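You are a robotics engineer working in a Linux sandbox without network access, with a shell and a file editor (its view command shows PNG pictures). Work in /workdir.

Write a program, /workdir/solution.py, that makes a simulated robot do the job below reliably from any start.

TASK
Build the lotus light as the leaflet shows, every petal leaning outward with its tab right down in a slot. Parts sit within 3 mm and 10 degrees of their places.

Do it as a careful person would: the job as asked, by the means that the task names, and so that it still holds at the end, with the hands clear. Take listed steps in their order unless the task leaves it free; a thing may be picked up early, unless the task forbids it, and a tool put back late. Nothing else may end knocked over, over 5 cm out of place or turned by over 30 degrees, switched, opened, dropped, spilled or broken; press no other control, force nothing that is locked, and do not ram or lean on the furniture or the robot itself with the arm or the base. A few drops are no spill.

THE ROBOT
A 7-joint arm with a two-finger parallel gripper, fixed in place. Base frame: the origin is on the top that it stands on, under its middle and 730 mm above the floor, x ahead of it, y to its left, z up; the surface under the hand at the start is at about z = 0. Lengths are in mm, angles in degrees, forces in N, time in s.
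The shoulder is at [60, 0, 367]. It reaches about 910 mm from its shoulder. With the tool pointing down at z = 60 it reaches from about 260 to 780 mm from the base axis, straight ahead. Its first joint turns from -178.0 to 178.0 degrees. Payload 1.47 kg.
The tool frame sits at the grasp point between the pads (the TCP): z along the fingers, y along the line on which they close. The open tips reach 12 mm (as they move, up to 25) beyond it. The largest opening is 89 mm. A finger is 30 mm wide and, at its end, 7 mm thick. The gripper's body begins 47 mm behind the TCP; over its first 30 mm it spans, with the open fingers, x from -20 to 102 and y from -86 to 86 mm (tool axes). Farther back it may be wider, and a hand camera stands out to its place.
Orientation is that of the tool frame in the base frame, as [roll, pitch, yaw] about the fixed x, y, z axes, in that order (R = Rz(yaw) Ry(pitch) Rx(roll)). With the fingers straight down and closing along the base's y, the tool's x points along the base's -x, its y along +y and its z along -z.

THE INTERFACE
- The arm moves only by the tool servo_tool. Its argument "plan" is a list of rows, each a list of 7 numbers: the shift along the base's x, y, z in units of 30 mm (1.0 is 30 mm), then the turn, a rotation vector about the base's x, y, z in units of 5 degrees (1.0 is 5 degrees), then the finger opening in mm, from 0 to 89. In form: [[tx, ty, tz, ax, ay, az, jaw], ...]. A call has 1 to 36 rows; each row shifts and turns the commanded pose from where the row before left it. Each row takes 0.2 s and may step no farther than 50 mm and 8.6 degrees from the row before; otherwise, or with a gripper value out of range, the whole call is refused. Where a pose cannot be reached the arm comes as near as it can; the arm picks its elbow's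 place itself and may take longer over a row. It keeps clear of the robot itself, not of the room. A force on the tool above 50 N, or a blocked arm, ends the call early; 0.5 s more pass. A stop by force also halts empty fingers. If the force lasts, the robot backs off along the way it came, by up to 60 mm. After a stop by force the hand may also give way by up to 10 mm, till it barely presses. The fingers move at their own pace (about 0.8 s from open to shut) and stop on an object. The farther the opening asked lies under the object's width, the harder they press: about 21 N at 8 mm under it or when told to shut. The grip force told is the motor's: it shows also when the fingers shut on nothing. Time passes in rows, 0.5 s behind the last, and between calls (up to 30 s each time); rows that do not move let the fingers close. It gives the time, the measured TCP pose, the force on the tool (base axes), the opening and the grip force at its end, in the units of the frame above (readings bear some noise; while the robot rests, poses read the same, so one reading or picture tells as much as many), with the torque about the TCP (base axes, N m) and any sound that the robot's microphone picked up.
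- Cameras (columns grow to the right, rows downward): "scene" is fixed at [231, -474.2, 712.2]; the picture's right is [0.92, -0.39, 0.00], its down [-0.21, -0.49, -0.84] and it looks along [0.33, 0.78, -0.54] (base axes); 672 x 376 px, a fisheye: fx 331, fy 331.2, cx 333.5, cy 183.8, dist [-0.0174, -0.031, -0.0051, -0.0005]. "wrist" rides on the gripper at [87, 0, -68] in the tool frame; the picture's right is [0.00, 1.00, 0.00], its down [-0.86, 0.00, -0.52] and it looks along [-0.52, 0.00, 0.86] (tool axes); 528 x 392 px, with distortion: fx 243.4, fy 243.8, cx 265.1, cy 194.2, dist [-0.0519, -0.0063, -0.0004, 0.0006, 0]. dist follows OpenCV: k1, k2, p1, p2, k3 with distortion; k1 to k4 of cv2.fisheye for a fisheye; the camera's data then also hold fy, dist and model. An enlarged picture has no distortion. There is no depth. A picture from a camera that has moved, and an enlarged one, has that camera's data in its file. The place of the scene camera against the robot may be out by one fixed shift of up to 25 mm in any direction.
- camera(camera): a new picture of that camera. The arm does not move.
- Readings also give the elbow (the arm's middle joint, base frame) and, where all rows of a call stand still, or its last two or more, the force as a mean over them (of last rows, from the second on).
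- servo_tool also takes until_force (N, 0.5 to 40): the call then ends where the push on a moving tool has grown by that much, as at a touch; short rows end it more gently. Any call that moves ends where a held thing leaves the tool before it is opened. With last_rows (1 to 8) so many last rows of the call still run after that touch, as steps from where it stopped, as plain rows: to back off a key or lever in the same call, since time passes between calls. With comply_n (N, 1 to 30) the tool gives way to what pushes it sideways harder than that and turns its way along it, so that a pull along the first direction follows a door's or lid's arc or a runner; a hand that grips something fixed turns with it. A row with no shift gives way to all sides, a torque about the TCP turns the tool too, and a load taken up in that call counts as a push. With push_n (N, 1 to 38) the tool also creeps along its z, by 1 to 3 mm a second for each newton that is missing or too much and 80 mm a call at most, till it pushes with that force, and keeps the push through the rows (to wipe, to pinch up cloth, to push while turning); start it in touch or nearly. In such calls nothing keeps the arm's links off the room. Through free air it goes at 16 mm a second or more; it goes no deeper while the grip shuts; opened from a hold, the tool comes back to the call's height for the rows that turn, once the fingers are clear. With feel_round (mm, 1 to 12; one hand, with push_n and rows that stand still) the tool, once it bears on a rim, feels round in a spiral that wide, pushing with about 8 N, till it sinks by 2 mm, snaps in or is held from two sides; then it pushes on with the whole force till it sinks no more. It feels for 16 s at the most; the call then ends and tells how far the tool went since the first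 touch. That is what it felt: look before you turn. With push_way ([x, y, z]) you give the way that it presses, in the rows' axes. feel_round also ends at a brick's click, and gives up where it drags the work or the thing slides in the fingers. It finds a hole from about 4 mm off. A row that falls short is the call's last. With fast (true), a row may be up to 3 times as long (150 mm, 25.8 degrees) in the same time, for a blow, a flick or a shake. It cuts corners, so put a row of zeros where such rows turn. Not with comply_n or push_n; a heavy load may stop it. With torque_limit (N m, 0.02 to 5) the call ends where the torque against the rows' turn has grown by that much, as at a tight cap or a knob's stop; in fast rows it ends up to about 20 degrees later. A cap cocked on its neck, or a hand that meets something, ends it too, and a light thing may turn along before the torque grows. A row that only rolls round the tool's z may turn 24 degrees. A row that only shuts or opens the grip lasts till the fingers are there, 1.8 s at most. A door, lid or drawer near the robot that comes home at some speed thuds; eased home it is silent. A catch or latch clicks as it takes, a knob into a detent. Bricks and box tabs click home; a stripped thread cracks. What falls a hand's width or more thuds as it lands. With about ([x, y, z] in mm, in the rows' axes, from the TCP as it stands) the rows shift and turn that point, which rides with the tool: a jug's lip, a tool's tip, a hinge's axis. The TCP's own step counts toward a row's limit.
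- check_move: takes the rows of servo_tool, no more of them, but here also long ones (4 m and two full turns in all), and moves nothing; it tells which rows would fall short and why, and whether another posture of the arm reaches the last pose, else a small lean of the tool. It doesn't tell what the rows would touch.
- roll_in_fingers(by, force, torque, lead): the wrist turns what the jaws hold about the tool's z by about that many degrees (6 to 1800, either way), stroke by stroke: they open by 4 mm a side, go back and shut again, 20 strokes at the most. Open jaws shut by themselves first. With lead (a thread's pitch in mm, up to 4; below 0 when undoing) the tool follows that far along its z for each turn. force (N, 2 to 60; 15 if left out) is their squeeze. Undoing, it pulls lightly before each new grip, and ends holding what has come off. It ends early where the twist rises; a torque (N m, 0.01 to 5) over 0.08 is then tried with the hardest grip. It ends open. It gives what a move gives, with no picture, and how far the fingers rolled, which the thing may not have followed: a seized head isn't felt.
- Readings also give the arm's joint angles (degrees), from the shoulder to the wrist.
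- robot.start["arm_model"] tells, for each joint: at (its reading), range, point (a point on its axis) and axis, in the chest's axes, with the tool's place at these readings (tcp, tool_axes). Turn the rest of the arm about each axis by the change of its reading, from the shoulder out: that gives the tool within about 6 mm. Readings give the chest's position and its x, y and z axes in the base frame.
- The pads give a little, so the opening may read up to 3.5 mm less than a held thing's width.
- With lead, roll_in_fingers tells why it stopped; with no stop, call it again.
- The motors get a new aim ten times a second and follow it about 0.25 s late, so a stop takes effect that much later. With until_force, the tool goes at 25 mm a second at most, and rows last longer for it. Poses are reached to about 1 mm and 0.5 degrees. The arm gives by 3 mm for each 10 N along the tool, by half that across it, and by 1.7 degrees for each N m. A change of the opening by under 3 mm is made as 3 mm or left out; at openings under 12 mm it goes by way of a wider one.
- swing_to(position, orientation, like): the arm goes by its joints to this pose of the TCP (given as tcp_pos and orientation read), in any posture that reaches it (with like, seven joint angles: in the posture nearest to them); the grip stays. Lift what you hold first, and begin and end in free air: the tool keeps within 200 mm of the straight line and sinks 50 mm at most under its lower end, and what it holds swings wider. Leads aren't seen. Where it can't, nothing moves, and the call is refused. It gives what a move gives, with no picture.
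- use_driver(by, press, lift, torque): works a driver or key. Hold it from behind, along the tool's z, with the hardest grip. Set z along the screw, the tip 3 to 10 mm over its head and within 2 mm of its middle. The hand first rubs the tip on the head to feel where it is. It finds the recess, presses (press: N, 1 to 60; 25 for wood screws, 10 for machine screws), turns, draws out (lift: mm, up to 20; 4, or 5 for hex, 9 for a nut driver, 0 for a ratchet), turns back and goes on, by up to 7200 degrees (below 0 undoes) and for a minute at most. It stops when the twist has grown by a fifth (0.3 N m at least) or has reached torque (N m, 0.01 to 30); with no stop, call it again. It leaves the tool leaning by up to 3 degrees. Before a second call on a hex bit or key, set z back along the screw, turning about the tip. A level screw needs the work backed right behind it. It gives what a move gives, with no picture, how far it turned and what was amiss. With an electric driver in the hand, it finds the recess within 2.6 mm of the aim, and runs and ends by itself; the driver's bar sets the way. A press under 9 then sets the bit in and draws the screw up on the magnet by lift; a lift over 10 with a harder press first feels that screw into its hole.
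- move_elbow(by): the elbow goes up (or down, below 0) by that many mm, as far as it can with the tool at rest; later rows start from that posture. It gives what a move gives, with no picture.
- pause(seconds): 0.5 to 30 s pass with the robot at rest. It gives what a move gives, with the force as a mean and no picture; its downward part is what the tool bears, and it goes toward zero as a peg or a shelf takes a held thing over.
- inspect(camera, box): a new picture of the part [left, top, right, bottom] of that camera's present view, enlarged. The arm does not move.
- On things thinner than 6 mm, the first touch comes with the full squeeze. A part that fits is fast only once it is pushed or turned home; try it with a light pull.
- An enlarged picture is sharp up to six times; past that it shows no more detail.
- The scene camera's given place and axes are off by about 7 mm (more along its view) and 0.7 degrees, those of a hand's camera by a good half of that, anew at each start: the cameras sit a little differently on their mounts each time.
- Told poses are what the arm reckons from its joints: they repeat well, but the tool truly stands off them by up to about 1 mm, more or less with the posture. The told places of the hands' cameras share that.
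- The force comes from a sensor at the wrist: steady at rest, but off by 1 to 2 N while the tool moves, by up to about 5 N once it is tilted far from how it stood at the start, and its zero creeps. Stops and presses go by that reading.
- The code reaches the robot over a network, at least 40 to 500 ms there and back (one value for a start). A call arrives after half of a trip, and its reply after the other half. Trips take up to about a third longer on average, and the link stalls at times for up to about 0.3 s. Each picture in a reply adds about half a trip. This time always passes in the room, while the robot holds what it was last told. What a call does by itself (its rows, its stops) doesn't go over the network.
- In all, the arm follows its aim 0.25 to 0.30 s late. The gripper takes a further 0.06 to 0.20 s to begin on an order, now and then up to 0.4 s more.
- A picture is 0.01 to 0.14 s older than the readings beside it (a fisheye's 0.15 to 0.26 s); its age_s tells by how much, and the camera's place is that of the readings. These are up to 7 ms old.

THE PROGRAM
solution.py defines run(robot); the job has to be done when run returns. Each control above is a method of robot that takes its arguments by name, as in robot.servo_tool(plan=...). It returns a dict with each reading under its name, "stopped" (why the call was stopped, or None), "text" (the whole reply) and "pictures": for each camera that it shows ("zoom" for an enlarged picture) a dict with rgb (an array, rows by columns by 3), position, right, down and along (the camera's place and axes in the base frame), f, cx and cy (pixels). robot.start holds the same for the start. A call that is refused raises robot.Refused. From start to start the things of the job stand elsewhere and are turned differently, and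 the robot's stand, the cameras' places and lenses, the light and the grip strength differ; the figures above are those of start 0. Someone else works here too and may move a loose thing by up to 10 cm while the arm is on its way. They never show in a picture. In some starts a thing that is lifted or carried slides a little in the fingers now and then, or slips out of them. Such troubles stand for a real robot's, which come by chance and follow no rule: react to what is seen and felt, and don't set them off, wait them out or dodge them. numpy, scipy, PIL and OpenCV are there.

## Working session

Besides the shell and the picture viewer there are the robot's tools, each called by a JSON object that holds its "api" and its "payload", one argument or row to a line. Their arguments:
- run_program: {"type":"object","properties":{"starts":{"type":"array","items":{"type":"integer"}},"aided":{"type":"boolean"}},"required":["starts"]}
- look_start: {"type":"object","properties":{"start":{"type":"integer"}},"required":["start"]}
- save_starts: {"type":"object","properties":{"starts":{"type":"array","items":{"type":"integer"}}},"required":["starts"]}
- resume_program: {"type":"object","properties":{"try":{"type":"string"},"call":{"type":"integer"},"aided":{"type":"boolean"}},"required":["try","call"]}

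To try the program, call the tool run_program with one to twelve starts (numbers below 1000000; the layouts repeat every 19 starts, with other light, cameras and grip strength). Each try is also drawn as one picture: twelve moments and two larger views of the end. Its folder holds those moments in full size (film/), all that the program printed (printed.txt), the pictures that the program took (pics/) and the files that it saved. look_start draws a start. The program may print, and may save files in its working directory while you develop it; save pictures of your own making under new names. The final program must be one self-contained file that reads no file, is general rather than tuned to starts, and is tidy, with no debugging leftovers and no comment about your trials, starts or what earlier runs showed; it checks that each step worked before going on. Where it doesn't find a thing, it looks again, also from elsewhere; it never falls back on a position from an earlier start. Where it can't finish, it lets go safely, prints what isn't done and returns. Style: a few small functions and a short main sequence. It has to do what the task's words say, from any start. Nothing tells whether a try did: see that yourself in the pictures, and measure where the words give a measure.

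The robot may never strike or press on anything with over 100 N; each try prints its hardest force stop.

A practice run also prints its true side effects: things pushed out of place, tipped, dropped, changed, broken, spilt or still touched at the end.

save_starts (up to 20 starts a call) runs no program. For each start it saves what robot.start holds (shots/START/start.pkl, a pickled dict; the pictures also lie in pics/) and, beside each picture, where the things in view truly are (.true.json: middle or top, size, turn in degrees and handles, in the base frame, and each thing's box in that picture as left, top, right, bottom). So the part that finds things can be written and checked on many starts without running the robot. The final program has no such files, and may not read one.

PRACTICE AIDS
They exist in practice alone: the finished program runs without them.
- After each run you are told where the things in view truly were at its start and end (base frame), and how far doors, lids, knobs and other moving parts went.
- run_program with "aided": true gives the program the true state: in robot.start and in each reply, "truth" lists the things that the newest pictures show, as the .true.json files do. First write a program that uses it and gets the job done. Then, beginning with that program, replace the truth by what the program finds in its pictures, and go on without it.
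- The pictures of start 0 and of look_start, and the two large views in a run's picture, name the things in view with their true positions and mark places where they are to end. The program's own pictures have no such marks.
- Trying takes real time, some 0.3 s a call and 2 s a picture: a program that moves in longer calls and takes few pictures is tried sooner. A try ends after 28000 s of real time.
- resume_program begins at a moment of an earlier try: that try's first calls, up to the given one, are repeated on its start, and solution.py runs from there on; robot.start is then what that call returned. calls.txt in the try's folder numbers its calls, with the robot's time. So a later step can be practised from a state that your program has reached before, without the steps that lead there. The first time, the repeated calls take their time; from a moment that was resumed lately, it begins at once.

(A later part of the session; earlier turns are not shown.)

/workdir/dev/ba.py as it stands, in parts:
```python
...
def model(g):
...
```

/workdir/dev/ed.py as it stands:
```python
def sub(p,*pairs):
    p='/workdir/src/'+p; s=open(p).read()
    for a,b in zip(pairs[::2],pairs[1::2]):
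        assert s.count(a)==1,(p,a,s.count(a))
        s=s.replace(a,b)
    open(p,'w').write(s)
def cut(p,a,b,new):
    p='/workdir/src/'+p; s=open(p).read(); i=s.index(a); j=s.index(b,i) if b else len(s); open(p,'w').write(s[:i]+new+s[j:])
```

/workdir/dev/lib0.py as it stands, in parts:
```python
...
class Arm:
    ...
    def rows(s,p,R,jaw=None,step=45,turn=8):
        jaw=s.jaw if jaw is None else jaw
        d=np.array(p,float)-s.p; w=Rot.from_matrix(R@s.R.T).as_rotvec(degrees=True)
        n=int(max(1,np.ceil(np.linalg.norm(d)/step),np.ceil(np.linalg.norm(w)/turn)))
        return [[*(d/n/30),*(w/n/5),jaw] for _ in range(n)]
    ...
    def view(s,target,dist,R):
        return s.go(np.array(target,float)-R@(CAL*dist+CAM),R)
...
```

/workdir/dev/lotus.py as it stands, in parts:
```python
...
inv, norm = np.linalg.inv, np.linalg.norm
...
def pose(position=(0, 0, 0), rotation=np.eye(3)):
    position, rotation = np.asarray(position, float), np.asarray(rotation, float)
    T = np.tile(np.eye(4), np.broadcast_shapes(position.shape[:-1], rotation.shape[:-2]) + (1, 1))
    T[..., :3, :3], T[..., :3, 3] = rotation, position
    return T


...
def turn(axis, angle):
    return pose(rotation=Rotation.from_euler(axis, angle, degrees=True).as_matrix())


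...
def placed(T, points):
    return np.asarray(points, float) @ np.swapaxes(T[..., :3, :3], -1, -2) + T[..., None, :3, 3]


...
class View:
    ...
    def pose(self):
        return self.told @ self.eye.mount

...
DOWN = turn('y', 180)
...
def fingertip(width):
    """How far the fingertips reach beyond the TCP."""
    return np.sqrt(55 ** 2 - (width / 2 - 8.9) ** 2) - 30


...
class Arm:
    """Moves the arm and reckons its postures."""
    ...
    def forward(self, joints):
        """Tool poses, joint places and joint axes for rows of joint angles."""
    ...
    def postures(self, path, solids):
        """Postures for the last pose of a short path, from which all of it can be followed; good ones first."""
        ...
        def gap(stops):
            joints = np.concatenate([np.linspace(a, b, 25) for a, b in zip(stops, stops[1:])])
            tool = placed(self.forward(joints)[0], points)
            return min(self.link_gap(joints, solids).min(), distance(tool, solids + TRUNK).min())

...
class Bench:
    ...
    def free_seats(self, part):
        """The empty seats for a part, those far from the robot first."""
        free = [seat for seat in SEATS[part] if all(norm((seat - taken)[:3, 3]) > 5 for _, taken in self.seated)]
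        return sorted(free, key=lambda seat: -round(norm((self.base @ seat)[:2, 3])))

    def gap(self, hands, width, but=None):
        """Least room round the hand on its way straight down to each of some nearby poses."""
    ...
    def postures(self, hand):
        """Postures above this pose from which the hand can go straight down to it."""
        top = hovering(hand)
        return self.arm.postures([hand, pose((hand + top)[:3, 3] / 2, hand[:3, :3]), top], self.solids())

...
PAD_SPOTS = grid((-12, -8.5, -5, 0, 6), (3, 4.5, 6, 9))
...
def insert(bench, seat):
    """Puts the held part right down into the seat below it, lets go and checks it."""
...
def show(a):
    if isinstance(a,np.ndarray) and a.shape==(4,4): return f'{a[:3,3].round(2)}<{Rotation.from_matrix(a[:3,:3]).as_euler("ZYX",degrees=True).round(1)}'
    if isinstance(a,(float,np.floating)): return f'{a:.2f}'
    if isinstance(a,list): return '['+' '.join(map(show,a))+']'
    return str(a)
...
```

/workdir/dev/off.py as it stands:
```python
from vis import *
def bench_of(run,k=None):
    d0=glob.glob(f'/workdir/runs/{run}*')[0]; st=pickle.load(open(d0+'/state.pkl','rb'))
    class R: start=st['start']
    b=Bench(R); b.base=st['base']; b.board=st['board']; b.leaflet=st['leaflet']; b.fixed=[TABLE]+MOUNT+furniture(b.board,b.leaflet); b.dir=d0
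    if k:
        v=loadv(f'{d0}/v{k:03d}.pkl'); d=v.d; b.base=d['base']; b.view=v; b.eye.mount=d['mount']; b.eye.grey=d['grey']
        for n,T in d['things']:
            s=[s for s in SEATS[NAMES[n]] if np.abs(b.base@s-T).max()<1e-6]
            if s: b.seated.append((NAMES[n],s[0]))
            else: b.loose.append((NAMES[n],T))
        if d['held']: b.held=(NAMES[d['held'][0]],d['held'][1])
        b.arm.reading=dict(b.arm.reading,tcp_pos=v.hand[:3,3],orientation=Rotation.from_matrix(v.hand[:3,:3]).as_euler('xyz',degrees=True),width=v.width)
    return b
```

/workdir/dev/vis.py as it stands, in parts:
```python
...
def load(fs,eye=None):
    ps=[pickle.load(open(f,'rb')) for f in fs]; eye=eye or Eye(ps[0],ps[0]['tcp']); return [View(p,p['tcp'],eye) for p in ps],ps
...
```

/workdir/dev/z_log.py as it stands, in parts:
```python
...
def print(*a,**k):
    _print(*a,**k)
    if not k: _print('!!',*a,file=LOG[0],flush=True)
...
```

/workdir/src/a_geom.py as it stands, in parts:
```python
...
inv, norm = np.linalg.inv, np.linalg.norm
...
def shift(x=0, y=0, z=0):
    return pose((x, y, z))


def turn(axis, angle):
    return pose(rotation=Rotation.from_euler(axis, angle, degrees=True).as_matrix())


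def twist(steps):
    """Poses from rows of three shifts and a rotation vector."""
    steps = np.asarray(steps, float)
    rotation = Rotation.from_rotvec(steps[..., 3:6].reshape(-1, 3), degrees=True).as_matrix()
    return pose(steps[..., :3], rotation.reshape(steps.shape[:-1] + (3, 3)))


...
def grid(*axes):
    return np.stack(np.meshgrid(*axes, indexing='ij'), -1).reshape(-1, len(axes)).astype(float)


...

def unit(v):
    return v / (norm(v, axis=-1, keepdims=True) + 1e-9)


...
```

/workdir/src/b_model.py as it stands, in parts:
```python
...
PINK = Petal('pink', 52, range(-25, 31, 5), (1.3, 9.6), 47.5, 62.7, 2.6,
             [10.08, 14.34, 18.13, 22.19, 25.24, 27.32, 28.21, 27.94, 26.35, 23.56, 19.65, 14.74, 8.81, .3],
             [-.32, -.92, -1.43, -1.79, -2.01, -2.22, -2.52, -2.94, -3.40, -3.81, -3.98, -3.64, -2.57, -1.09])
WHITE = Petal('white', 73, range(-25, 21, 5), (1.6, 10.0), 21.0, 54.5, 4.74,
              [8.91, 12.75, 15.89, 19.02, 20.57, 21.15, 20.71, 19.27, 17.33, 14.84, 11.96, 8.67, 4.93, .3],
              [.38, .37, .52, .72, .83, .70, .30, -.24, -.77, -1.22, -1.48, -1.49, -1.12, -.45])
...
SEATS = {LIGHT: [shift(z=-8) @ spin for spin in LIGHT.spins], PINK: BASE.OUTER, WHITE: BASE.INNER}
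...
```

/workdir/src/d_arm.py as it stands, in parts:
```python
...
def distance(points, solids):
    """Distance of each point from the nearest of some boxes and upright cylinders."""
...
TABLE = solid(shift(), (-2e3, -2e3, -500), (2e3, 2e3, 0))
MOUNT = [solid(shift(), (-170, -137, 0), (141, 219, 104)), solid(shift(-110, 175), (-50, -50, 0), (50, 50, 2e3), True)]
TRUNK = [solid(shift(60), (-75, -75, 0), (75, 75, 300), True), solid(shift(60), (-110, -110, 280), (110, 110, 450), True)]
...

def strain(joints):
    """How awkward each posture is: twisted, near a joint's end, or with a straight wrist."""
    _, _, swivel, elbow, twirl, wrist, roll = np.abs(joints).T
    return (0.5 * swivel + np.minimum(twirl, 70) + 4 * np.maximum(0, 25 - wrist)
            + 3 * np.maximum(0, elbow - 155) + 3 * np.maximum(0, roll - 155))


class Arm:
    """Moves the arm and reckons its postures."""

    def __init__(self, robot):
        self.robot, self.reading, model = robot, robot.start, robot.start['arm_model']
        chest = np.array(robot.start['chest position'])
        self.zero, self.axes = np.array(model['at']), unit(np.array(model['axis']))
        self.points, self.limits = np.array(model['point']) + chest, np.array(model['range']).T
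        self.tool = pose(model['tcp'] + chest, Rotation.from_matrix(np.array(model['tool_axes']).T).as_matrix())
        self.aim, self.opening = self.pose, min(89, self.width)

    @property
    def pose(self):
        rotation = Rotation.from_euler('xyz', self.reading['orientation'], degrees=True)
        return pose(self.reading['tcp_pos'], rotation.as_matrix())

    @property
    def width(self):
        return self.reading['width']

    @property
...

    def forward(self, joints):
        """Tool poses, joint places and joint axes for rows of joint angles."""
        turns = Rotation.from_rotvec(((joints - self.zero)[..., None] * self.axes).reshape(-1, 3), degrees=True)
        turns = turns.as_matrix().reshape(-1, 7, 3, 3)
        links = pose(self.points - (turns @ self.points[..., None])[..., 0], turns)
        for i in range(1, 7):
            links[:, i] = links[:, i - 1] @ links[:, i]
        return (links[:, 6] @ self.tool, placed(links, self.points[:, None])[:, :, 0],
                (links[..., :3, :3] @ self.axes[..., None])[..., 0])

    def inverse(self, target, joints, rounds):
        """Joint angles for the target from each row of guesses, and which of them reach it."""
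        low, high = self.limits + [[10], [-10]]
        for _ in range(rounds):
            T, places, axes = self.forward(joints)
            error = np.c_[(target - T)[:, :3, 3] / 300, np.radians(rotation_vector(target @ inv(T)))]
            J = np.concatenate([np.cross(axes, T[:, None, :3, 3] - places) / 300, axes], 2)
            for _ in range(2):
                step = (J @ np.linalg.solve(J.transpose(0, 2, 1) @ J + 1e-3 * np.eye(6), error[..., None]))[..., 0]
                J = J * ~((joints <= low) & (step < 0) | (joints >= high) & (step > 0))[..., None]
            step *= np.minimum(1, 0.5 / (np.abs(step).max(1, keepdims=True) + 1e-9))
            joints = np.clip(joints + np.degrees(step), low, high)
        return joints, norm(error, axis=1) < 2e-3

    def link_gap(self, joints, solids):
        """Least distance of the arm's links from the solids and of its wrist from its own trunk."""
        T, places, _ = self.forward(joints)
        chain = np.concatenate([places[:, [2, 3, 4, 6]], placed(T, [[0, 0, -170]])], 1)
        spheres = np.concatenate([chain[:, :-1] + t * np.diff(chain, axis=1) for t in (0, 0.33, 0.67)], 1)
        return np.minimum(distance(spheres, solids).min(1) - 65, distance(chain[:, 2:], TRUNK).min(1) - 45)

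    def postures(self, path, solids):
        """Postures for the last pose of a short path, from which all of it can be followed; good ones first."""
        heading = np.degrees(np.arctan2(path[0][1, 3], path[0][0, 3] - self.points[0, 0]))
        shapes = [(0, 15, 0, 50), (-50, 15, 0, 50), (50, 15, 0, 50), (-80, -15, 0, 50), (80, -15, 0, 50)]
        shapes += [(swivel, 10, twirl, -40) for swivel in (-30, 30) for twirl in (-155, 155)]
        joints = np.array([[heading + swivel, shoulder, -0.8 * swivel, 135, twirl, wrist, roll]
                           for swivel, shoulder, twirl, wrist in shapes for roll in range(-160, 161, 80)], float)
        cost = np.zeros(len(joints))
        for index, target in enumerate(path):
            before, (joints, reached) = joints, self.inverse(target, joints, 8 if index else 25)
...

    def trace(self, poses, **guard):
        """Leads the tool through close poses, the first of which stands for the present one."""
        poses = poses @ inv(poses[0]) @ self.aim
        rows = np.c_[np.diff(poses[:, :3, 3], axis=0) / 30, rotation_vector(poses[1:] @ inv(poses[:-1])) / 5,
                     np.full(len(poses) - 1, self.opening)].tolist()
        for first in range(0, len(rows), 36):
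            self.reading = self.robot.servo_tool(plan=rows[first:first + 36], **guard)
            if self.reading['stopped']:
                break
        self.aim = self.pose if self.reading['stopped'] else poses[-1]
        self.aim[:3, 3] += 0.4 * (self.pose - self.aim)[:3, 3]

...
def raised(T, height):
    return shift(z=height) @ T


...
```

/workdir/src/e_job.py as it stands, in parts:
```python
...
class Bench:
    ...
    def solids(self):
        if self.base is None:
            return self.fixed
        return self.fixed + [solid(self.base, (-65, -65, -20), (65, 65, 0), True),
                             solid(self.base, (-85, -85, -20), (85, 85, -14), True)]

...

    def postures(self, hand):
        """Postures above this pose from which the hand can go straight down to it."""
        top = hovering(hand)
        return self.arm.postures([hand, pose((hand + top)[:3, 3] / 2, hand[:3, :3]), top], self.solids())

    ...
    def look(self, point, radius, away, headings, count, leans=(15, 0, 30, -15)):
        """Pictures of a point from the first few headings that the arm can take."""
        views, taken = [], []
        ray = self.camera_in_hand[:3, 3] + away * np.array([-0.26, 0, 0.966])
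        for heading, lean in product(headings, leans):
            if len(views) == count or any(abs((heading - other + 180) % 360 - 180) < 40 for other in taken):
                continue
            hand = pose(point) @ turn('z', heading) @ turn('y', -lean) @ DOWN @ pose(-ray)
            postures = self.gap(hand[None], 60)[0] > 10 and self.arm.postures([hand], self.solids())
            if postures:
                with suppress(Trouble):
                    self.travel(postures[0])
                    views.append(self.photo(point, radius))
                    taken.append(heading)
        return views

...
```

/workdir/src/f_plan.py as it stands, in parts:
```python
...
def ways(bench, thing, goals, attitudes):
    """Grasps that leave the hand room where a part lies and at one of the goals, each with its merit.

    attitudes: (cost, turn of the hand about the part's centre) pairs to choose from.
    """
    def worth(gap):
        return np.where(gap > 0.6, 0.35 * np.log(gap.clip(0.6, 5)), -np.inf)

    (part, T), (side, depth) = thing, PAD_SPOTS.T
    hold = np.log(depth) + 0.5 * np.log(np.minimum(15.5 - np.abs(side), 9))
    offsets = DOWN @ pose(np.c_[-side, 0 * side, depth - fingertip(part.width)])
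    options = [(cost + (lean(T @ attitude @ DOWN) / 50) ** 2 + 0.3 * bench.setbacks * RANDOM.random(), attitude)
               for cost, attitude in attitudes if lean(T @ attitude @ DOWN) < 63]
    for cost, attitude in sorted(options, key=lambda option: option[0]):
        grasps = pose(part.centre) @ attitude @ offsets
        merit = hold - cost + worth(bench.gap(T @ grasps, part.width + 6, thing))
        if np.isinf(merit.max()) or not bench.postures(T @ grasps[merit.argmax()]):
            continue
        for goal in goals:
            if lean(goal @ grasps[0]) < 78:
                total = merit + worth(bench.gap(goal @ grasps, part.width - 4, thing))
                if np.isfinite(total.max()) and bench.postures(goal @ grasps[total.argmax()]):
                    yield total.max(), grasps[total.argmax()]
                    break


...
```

```bash
cd /workdir && grep -v "^detect" runs/022_start9/log.txt | tail -22 | cut -c1-170; cat > dev/t15.py <<'E'
from off import *
b=bench_of(sys.argv[1],int(sys.argv[2])); part,H=b.held; print('in hand',show(inv(H)),'centre in hand',placed(H,part.centre),b.view.width,len(b.seated))
for seat in b.free_seats(part):
    hand=b.base@seat@inv(H); print(show(hand),[round(b.gap(hand[None],w)[0],1) for w in (30,34,38,42,46)],len(b.postures(hand)))
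    side,depth=PAD_SPOTS.T; offsets = DOWN @ pose(np.c_[-side, 0 * side, depth - fingertip(part.width)])
    for w in (part.width-8,part.width+3):
      print('w',w,'cols side',side[::4],'depth',depth[:4])
      for a in range(-25,31,5):
        g=b.gap(b.base@seat@pose(part.centre)@turn('y',-a)@offsets,w); print(a,' | '.join(' '.join(f'{x:4.1f}' for x in r) for r in g.reshape(5,4)))
E
cd dev; N=$(grep -B6 nocarry ../runs/022_start9/log.txt | grep "^photo" | tail -1 | awk '{print $2}'); echo $N; python t15.py 022 $N
```

```text
photo 188 793.50 [ 254.  -124.9  111.5]<[ 35.8  14.2 179.7]
  base [-0.07 -0.15 -0.11]<[ 0.1 -0.  -0. ] 0.96
  sits white petal [ 0.67 -0.23  0.72]<[-0.2  0.8  0. ] 0.88
EXP sits True
PICK white petal [ 6.    0.   14.62]<[ 0. -5.  0.]
  reach True [ -53.   30.   -1.   98.    6.   57. -147.]
photo 189 801.50 [ 403.8 -446.5  189.8]<[ 90.2  -6.8 179.7]
  seen [ 0.37 -0.11  0.02]<[-0.1 -0.  -0.3] 0.81
photo 190 803.60 [ 403.5 -446.8  109.2]<[ 90.2  -6.9 179.7]
  seen [ 0.13 -0.29 -0.6 ]<[-0.1 -0.2 -0.2] 0.76
  closed 41.20 27.70 [-0.70 2.40 -0.40]
  closed 31.60 5.80 [0.20 -0.40 1.70]
  grip 32.30 31.60 5.70
photo 191 825.40 [ 403.  -446.9  190. ]<[ 90.3  -6.4 179.8]
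  held [ 0.04  0.04 -0.17]<[ 0.3  0.7 -0. ] 0.85 31.60 5.70
EXP nocarry
  reach True [111.  32. -78. 140.  -7.  48. 115.]
  grip 32.30 31.60 5.90
photo 192 848.20 [511.  119.9 328.9]<[ 35.1  15.  180. ]
photo 193 850.70 [427.8 162.9 328.5]<[ 90.2  14.9 180. ]
photo 194 853.50 [346.6 119.4 328. ]<[144.8  15.1 179.9]
survey [428.87  62.84  25.  ] [[white petal [102.62 172.1   11.89]<[100.   73.1  -1.7]]]
191
in hand [15.23  0.32 43.56]<[-179.8   -4.9  180. ] centre in hand [[ 5.95 -0.31 15.56]] 31.6 10
[249.14 -71.87  69.45]<[-35.7  -4.9 179.9] [np.float64(1.8), np.float64(2.1), np.float64(2.2), np.float64(1.2), np.float64(0.2)] 0
w 34.3 cols side [-12.   -8.5  -5.    0.    6. ] depth [3.  4.5 6.  9. ]
-25  4.9  4.0  3.7  2.7 |  4.9  4.0  3.7  2.7 |  4.9  4.0  3.7  2.7 |  4.6  3.8  3.4  1.7 |  1.3  1.1  0.5 -1.1
-20 -0.6 -0.1  0.4  2.3 | -2.1 -0.7  0.7  2.4 | -0.9  0.5  1.9  2.4 |  0.8  2.2  3.4  2.4 |  1.9  1.5  0.6 -0.7
-15  3.9  3.7  3.4  1.7 |  3.9  3.7  3.4  1.7 |  3.9  3.7  3.4  1.7 |  2.8  3.2  3.4  1.7 | -2.9 -2.5 -2.2 -0.4
-10  3.7  3.4  2.8  1.7 |  3.7  3.4  2.8  1.7 |  3.7  3.4  2.8  1.7 |  3.7  3.4  2.8  1.7 |  3.4  3.3  2.1  0.3
-5  3.7  3.4  2.7  1.7 |  3.7  3.4  2.7  1.7 |  3.7  3.4  2.7  1.7 |  3.7  3.4  2.7  1.7 |  4.3  3.9  2.7  1.1
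0  3.4  2.8  2.5  1.5 |  3.4  2.8  2.5  1.5 |  3.4  2.8  2.5  1.5 |  3.4  2.8  2.5  1.5 |  5.4  4.5  3.5  1.8
5  3.3  2.7  1.8  1.4 |  3.3  2.7  1.8  1.4 |  3.3  2.7  1.8  1.4 |  3.3  2.7  1.8  1.4 |  4.0  3.5  3.2  2.2
10  2.9  2.4  1.7  0.6 |  2.9  2.4  1.7  0.6 |  2.9  2.4  1.7  0.6 |  2.9  2.4  1.7  0.6 |  2.9  2.4  2.3  1.0
15  2.7  1.9  1.6  0.3 |  2.7  1.9  1.6  0.3 |  2.7  1.9  1.6  0.3 |  2.7  1.9  1.6  0.3 |  2.8  2.4  1.6  0.3
20  2.5  1.7  1.3  0.3 |  2.5  1.7  1.5  0.3 |  2.5  1.7  1.5  0.3 |  2.5  1.7  1.5  0.3 |  2.5  2.2  1.5  0.3
25  1.8  0.3 -1.2 -4.2 |  1.8  0.3 -1.2 -4.2 |  1.8  0.3 -1.2 -3.2 |  1.8  1.7  1.3  0.3 |  2.4  2.0  1.5  0.3
30 -8.2 -9.7 -11.2 -14.2 | -8.2 -9.7 -11.2 -14.2 | -8.2 -9.7 -10.7 -10.8 | -5.8 -5.8 -5.9 -5.9 |  0.1  0.1 -0.3 -0.5
w 45.3 cols side [-12.   -8.5  -5.    0.    6. ] depth [3.  4.5 6.  9. ]
-25  2.1  1.8  0.6 -0.4 |  2.1  1.8  0.6 -0.4 |  2.1  1.8  0.6 -0.4 |  2.1  2.0  1.7  0.8 |  1.8  0.8  0.4 -0.9
-20 -0.6 -0.1  0.4 -0.6 | -2.1 -0.7  0.5 -0.6 | -0.9  0.5  0.5 -0.6 |  0.8  1.7  1.1  0.7 |  2.1  1.7  1.1 -0.5
-15  1.4  0.6  0.2 -1.0 |  1.4  0.6  0.2 -1.0 |  1.4  0.6  0.2 -1.0 |  2.1  1.7  0.8  0.5 | -2.9 -2.5 -2.2 -0.4
-10  0.6  0.3  0.1 -1.8 |  0.6  0.3  0.1 -1.8 |  0.6  0.3  0.1 -1.8 |  1.7  1.2  0.8  0.3 |  1.7  1.2  0.8  0.6
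-5  0.6  0.2 -0.6 -1.8 |  0.6  0.2 -0.6 -1.8 |  0.6  0.2 -0.6 -1.8 |  1.1  0.8  0.5  0.1 |  1.7  0.8  0.8  0.6
0  0.2  0.0 -0.6 -1.9 |  0.2  0.0 -0.6 -1.9 |  0.2  0.0 -0.6 -1.9 |  0.5  0.2  0.1 -0.2 |  1.1  0.8  0.8  0.8
5  0.2 -0.6 -1.0 -2.1 |  0.2 -0.6 -1.0 -2.1 |  0.2 -0.6 -1.0 -2.1 |  0.2 -0.2 -0.5 -1.6 |  0.8  0.8  0.8  0.8
10 -0.1 -0.6 -1.6 -2.6 | -0.1 -0.6 -1.6 -2.6 | -0.1 -0.6 -1.6 -2.6 | -0.1 -0.6 -1.1 -2.6 |  0.8  0.8  0.8  0.8
15 -0.5 -0.8 -1.8 -2.6 | -0.5 -0.8 -1.8 -2.6 | -0.5 -0.8 -1.8 -2.6 | -0.5 -0.8 -1.4 -2.6 |  0.8  0.8  0.2 -0.3
20 -0.6 -1.3 -1.8 -2.8 | -0.6 -1.3 -1.8 -2.8 | -0.6 -1.3 -1.8 -2.8 | -0.6 -1.3 -1.7 -2.8 | -0.5 -1.0 -1.3 -1.9
25 -0.6 -1.7 -2.0 -4.2 | -0.6 -1.8 -2.0 -4.2 | -0.6 -1.8 -2.0 -3.2 | -0.6 -1.8 -1.8 -2.9 | -0.6 -1.4 -1.5 -2.9
30 -8.2 -9.7 -11.2 -14.2 | -8.2 -9.7 -11.2 -14.2 | -8.2 -9.7 -10.7 -10.8 | -5.8 -5.8 -5.9 -5.9 | -0.9 -1.4 -1.8 -3.1
```

View /workdir/runs/022_start9/film.png

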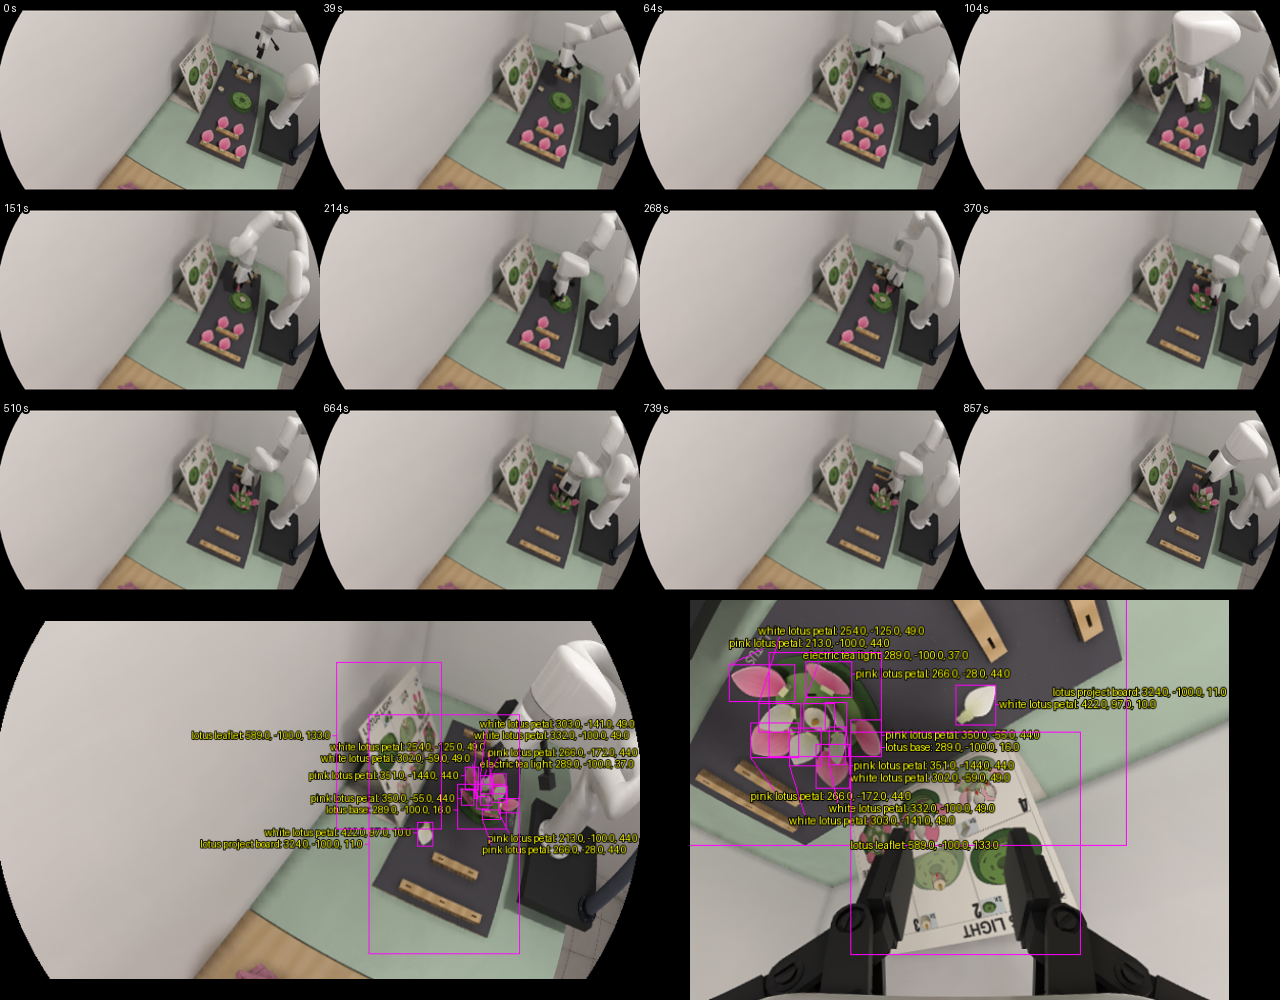

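```bash
cd /workdir && cat > dev/t16.py <<'E'
from off import *
b=bench_of('022'); T,P,A=b.arm.forward(np.zeros((1,7))); np.set_printoptions(precision=3); print(T[0],P[0],A[0],sep='\n')
for s in sorted(glob.glob('/workdir/shots/*/start.pkl'))[:6]:
    st=pickle.load(open(s,'rb'))
    class R: start=st
    T,P,A=Arm(R).forward(np.zeros((1,7))); print(s,P[0,[0,3,4]].round(1).ravel(),A[0,[1,6]].ravel(),st['chest position'],st['chest axes'][0])
E
cd dev; python t16.py
```

```text
[[  -1.       0.       0.     -40.909]
 [  -0.      -1.      -0.       0.126]
 [   0.      -0.       1.    1249.416]
 [   0.       0.       0.       1.   ]]
[[  59.9      0.1    367.   ]
 [  59.9      0.1    367.   ]
 [  59.94     0.12   660.073]
 [ 112.482    0.117  660.044]
 [  34.991    0.106 1002.538]
 [  34.991    0.106 1002.538]
 [ -40.937    0.074 1099.616]]
[[ 0.  0.  1.]
 [-0.  1.  0.]
 [ 0.  0.  1.]
 [-0.  1.  0.]
 [ 0. -0.  1.]
 [-0.  1.  0.]
 [ 0. -0.  1.]]
/workdir/shots/0/start.pkl [  60.     0.1  367.   112.6    0.1  660.1   35.1    0.2 1002.6] [ 0.  1. -0.  0.  0.  1.] [-0.0, 0.1, 367.0] [1.0, 0.0004, 0.0]
/workdir/shots/1/start.pkl [  60.    -0.1  367.   112.6   -0.1  660.1   35.2   -0.1 1002.6] [-0.  1.  0.  0.  0.  1.] [0.0, -0.1, 367.0] [1.0, 0.0, 0.0]
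/workdir/shots/10/start.pkl [  60.1   -0.2  367.1  112.6   -0.2  660.2   35.1   -0.2 1002.7] [ 0.  1.  0. -0. -0.  1.] [0.1, -0.2, 367.1] [1.0, 0.0004, 0.0]
/workdir/shots/11/start.pkl [  60.1    0.1  367.   112.6    0.1  660.    35.     0.1 1002.6] [-0.  1.  0. -0.  0.  1.] [0.1, 0.1, 367.0] [1.0, 0.0, 0.0]
/workdir/shots/12/start.pkl [  60.    -0.1  366.9  112.5   -0.1  660.    35.1   -0.1 1002.4] [-0.  1.  0.  0.  0.  1.] [0.0, -0.1, 366.9] [1.0, 0.0, 0.0]
/workdir/shots/13/start.pkl [  60.     0.   367.1  112.5    0.   660.1   34.9    0.  1002.6] [ 0.  1.  0. -0.  0.  1.] [-0.0, 0.0, 367.1] [1.0, 0.0004, 0.0]
```

```bash
cd /workdir && python - <<'E'
import sys; sys.path.insert(0,'dev')
from ed import *
sub('a_geom.py',"""    return pose(rotation=Rotation.from_euler(axis, angle, degrees=True).as_matrix())
""","""    return twist(np.multiply.outer(angle, np.eye(6)[3 + 'xyz'.index(axis)]))
""","""def unit(v):""","""def dot(a, b):
    return (a * b).sum(-1, keepdims=True)


def unit(v):""")
cut('d_arm.py','def strain(joints)','    @property\n    def pose','''class Arm:
    """Moves the arm and reckons its postures. Stretched upright, its joints turn about z and y by turns."""

    def __init__(self, robot):
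        self.robot, self.reading, model = robot, robot.start, robot.start['arm_model']
        chest, self.limits = np.array(robot.start['chest position']), np.array(model['range']).T
        self.axes, self.points = unit(np.array(model['axis'])), np.array(model['point']) + chest
        self.tool = pose(model['tcp'] + chest, Rotation.from_matrix(np.array(model['tool_axes']).T).as_matrix())
        self.tool, self.points = (rows[0] for rows in self.forward(-np.array([model['at']])))
        self.axes = np.eye(3)[[2, 1, 2, 1, 2, 1, 2]]
        self.aim, self.opening = self.pose, min(89, self.width)

''')
cut('d_arm.py','    def forward(self','    def trace(self','''    def forward(self, joints):
        """Tool poses and joint places for rows of joint angles."""
        turns = twist(np.concatenate([np.zeros(joints.shape + (3,)), joints[..., None] * self.axes], -1))
        links = pose(self.points) @ turns @ pose(-self.points)
        for i in range(1, 7):
            links[:, i] = links[:, i - 1] @ links[:, i]
        return links[:, 6] @ self.tool, placed(links, self.points[:, None])[:, :, 0]

    def inverse(self, target):
        """Joint angles for a tool pose, two rows for each step of the last joint, and which rows are real."""
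        def frame(a, b):
            b = unit(b - dot(a, b) * a)
            return np.stack([a, b, np.cross(a, b)], -1)

        roll, sign = grid(np.arange(-171, 172, 3), (1, -1)).T
        shoulder, elbow, wrist, flange = self.points[[0, 3, 4, 6]]
        moved = target @ inv(self.tool) @ pose(flange) @ turn('z', -roll) @ pose(-flange)
        upper, fore, reach = elbow - shoulder, wrist - elbow, placed(moved, wrist)[:, 0] - shoulder
        fold = (norm(reach, axis=1) ** 2 - upper @ upper - fore @ fore) / (2 * norm(upper) * norm(fore))
        bend = np.degrees(np.arccos(fold.clip(-1, 1)) + np.arctan2(*upper[::2]) - np.arctan2(*fore[::2]))
        bent = turn('y', bend)[:, :3, :3]
        before, after = frame(unit(upper + bent @ fore), bent[..., 2]), frame(unit(reach), moved[:, :3, 1])
        square = (-dot(bent[..., 2], before[..., 0]) * dot(moved[:, :3, 1], after[..., 0])
                  / (dot(bent[..., 2], before[..., 1]) * dot(moved[:, :3, 1], after[..., 1]) + 1e-9))[:, 0]
        swivel = turn('x', sign * np.degrees(np.arccos(square.clip(-1, 1))))[:, :3, :3]
        R = after @ swivel @ inv(before)
        W, way = inv(R @ bent) @ moved[:, :3, :3], np.where(R[:, 2, 0] > 0, -1, 1)
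        q = np.degrees([np.arctan2(way * R[:, 1, 2], way * R[:, 0, 2]), way * np.arccos(R[:, 2, 2].clip(-1, 1)),
                        np.arctan2(way * R[:, 2, 1], -way * R[:, 2, 0]),
                        np.arctan2(-W[:, 0, 1], W[:, 1, 1]), np.arctan2(-W[:, 2, 0], W[:, 2, 2])])
        return np.c_[q[:3].T, bend, q[3:].T, roll], (np.abs(fold) < 0.98) & (np.abs(square) < 1)

    def link_gap(self, joints, solids):
        """Least distance of the arm's links from the solids and of its wrist from its own trunk."""
        T, places = self.forward(joints)
        chain = np.concatenate([places[:, [2, 3, 4, 6]], placed(T, [[0, 0, -170]])], 1)
        spheres = np.concatenate([chain[:, :-1] + t * np.diff(chain, axis=1) for t in (0, 0.33, 0.67)], 1)
        return np.minimum(distance(spheres, solids).min(1) - 60, distance(chain[:, 2:], TRUNK).min(1) - 40)

    def postures(self, path, solids, spare=3):
        """Postures for the last pose of a short path, from which all of it can be followed; easy ones first.

        spare: so many degrees are left in each joint, and so many millimetres round each link.
        """
        cost, before = 0, None
        for target in path:
            joints, real = self.inverse(target)
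            room = np.c_[joints - self.limits[0], self.limits[1] - joints, np.zeros(len(joints))]
            real &= (room[:, :-1] > spare).all(1) & np.isfinite(cost)
            if before is not None:
                real &= np.abs(joints - before)[:, 3:].max(1) < 35
            if not real.any():
                return []
            room[real, -1] = self.link_gap(joints[real], solids)
            _, lift, swivel, _, twirl, wrist, _ = np.abs(joints).T
            strain = (swivel * (0.2 + lift / 60) + 0.3 * np.minimum(twirl, 70) + 4 * np.maximum(0, 25 - wrist)
                      + 0.2 * (np.maximum(0, 25 - room) ** 2).sum(1))
            cost, before = np.where(real & (room[:, -1] > spare), np.maximum(cost, strain), np.inf), joints
        cost += 0.1 * np.abs(joints - self.joints).sum(1)
        chosen = []
        for q in joints[cost.argsort()[:np.isfinite(cost).sum()]]:
            if all(np.abs(q - other)[4:].max() > 35 for other in chosen):
                chosen.append(q)
        return chosen

''')
sub('e_job.py',"def postures(self, hand):","def postures(self, hand, spare=3):","top], self.solids())","top], self.solids(), spare)",
"self.arm.postures([hand], self.solids())","self.arm.postures([hand], self.solids(), 8)")
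sub('f_plan.py',"bench.postures(T @ grasps[merit.argmax()])","bench.postures(T @ grasps[merit.argmax()], 7)","bench.postures(goal @ grasps[total.argmax()])","bench.postures(goal @ grasps[total.argmax()], 10)")
E
dev/build.sh; cat > dev/t17.py <<'E'
from off import *
b=bench_of('022',191); arm=b.arm
for q in ([17,-45,-50,169,-42,53,-24],[-54,-40,42,169,42,52,60],[-11,-38,-24,172,-26,49,-47],[3,-36,-31,168,-26,64,-5],[35,-24,23,166,23,34,-52],[1,-29,-33,169,-37,29,-143]):
    q=np.array([q],float); T=arm.forward(q)[0][0]; J,ok=arm.inverse(T); e=np.abs(arm.forward(J[ok])[0]-T).max(); t=time.time(); P=b.postures(raised(T,-120)); t=time.time()-t
    print(q[0],show(T),'gap',arm.link_gap(q,b.solids()).round(),'err',round(e,3),ok.sum(),'nearest',np.abs(J[ok]-q).max(1).min().round(),round(t,3)); print('    ',*[p.round() for p in P])
part,H=b.held
hand=b.base@b.free_seats(part)[0]@inv(H); print(b.postures(hand),b.postures(hand,10))
# feasibility of the seats for several base places
for bx,by,yaw in [(289,0,0),(289,-50,0),(289,-100,0),(289,-350,0),(240,169,45),(275,134,45),(452,-43,45)]:
    B=shift(bx,by,26)@turn('z',yaw); print(bx,by)
    b.fixed=[TABLE]+MOUNT; b.base=B
    for part in (PINK,WHITE):
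        print('  ',part.name,' '.join(''.join('#' if b.postures(h,10) else '+' if b.postures(h,3) else '.' for h in [B@s@pose(part.centre)@turn('y',-a)@DOWN@shift(z=-15) for a in range(-25,31,5)]) for s in SEATS[part]))
    print('   light',' '.join(''.join('#' if b.postures(h,10) else '.' for h in [B@shift(z=8)@turn('z',y)@turn('y',-a)@DOWN@shift(z=-15) for a in (-15,0,15)]) for y in range(0,360,30)))
E
cd dev; python t17.py
```

```text
[ 17. -45. -50. 169. -42.  53. -24.] [280.26 -99.47 187.73]<[  29.8    0.1 -179.1] gap [34.] err 62.325 190 nearest 16.0 0.011
     [-23. -20.   6. 162.   4.  39. -51.] [-102.  -21.   76.  147. -149.  -43.   99.] [-73. -34.  57. 160.  40.  48. -81.] [ 47. -44. -65. 160. -50.  55.  -6.] [ 62. -15. -73. 147. 158. -40. 156.] [-117.  -67.   77.  151. -113.  -76.   63.] [  79.  -59.  -78.  151.  117.  -69. -162.]
[-54. -40.  42. 169.  42.  52.  60.] [297.69 -58.02 187.88]<[-108.7    6.4  179.5] gap [-47.] err 69.032 194 nearest 14.0 0.008
     [-80. -34.  55. 162.  45.  51.  45.] [-25. -21.  -2. 164.   9.  39.  75.] [ 41. -52. -69. 161. -52.  57. 126.] [-107.  -16.   72.  149. -148.  -43. -132.] [ 60. -33. -77. 150. 143. -45. -57.] [ 73. -82. -76. 153. 109. -84. -24.] [-125.  -62.   78.  153. -112.  -77. -168.]
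[-11. -38. -24. 172. -26.  49. -47.] [ 247.58 -127.7   187.99]<[  35.1    5.4 -179.9] gap [15.] err 59.943 198 nearest 14.0 0.008
     [ 53. -16. -68. 150. 152. -43. 153.] [-103.  -23.   73.  150. -154.  -43.   93.] [-26. -22.   4. 165.  -5.  41. -54.] [ 39. -44. -61. 162. -50.  59. -15.] [-86. -50.  66. 162.  48.  58. -99.] [-117.  -62.   76.  153. -120.  -68.   57.] [  75.  -62.  -77.  154.  115.  -76. -168.]
[  3. -36. -31. 168. -26.  64.  -5.] [217.05 -98.92 188.4 ]<[   0.4   17.4 -179.5] gap [35.] err 66.356 230 nearest 19.0 0.007
     [ -7. -14. -14. 159. -11.  52. -12.] [-85. -31.  65. 158.  25.  56. -45.] [ 53. -44. -73. 157. -46.  70.  21.] [  58.   29.  -86.  145. -155.  -52.  129.] [ -98.   33.   88.  146.  140.  -61. -156.] [-123.  -71.   83.  148. -123.  -79.   93.] [-59.   6.  41. 144. 169. -49. 171.]
[ 35. -24.  23. 166.  23.  34. -52.] [222.6  243.95 185.37]<[  89.6   -5.6 -179.5] gap [53.] err 69.255 170 nearest 12.0 0.007
     [ 49. -12.   9. 155.  10.  33. -39.] [ 137.   16.  -86.  140. -148.  -40.  117.] [117. -22. -60. 154. -27.  36.  -9.] [-10. -29.  68. 153.  47.  44. -69.] [140. -60. -77. 151. -66.  64.  21.] [-19.  11.  81. 139. 167. -36. 162.] [ 158.  -44.  -84.  142.  124.  -54. -156.]
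[   1.  -29.  -33.  169.  -37.   29. -143.] [ 331.96 -131.3   191.15]<[ 144.5   11.7 -179.4] gap [38.] err 65.258 178 nearest 5.0 0.008
     [ -89.  -24.   57.  157. -141.  -30.  -30.] [-80. -48.  63. 168.  62.  44. 144.] [ 63. -49. -71. 160. 109. -56.  84.] [ 30. -17. -45. 157. 144. -29.  51.] [  -7.  -27.  -20.  170.  -27.   26. -147.] [  28.  -43.  -57.  168.  -62.   44. -120.]
[array([ -90.98,  -30.97,   59.31,  156.91, -139.26,  -42.38,  150.  ]), array([  38.71,  -22.67,  -50.55,  156.22,  147.69,  -38.59, -129.  ]), array([-23.01, -30.97,   2.61, 170.38,   0.02,  35.84,  15.  ]), array([ 15.24, -37.97, -39.15, 169.15, -37.02,  43.28,  45.  ]), array([ 69.75, -62.8 , -70.41, 159.75, 112.41, -70.73, -93.  ]), array([-76.3 , -54.06,  59.03, 167.77,  55.3 ,  56.65, -30.  ])] [array([ -90.98,  -30.97,   59.31,  156.91, -139.26,  -42.38,  150.  ]), array([  38.71,  -22.67,  -50.55,  156.22,  147.69,  -38.59, -129.  ]), array([ 26.37, -44.84, -50.35, 168.36, -47.95,  49.92,  54.  ]), array([ 69.75, -62.8 , -70.41, 159.75, 112.41, -70.73, -93.  ]), array([-76.3 , -54.06,  59.03, 167.77,  55.3 ,  56.65, -30.  ])]
289 0
   pink petal ############ ############ ....+####### ############ ############
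   white petal #########+.. ############ +########### .+########## ############
   light ##. ##. ### ### ### ### ### ### ### ### ### ##.
289 -50
   pink petal ############ ############ ....######## ############ ############
   white petal ##########+. ############ .+########## ############ ############
   light ##. ### ### ### ### ### ### ### ### ### ### ##.
289 -100
   pink petal ############ ############ ..+######### ############ ############
   white petal ###########+ ############ +########### ############ ############
   light ### ### ### ### ### ### ### ### ### ### ### ##.
289 -350
   pink petal ############ ############ ############ ############ ############
   white petal ############ ############ ############ ############ ############
   light ### ### ### ### ### ### ### ### ### ### ### ###
240 169
   pink petal ############ ############ ...+######## ############ ##########++
   white petal ##########+. ############ +########### ############ ##########+.
   light ##. ### ### ### ### ### ### ### ### ### ### ##.
275 134
   pink petal ############ ############ ...######### ############ ###########+
   white petal ###########+ ############ +########### ############ ##########+.
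   light ### ### ### ### ### ### ### ### ### ### ### ##.
452 -43
   pink petal ############ ############ ############ ############ ############
   white petal ############ ############ ############ ############ ############
   light ### ### ### ### ### ### ### ### ### ### ### ###
```

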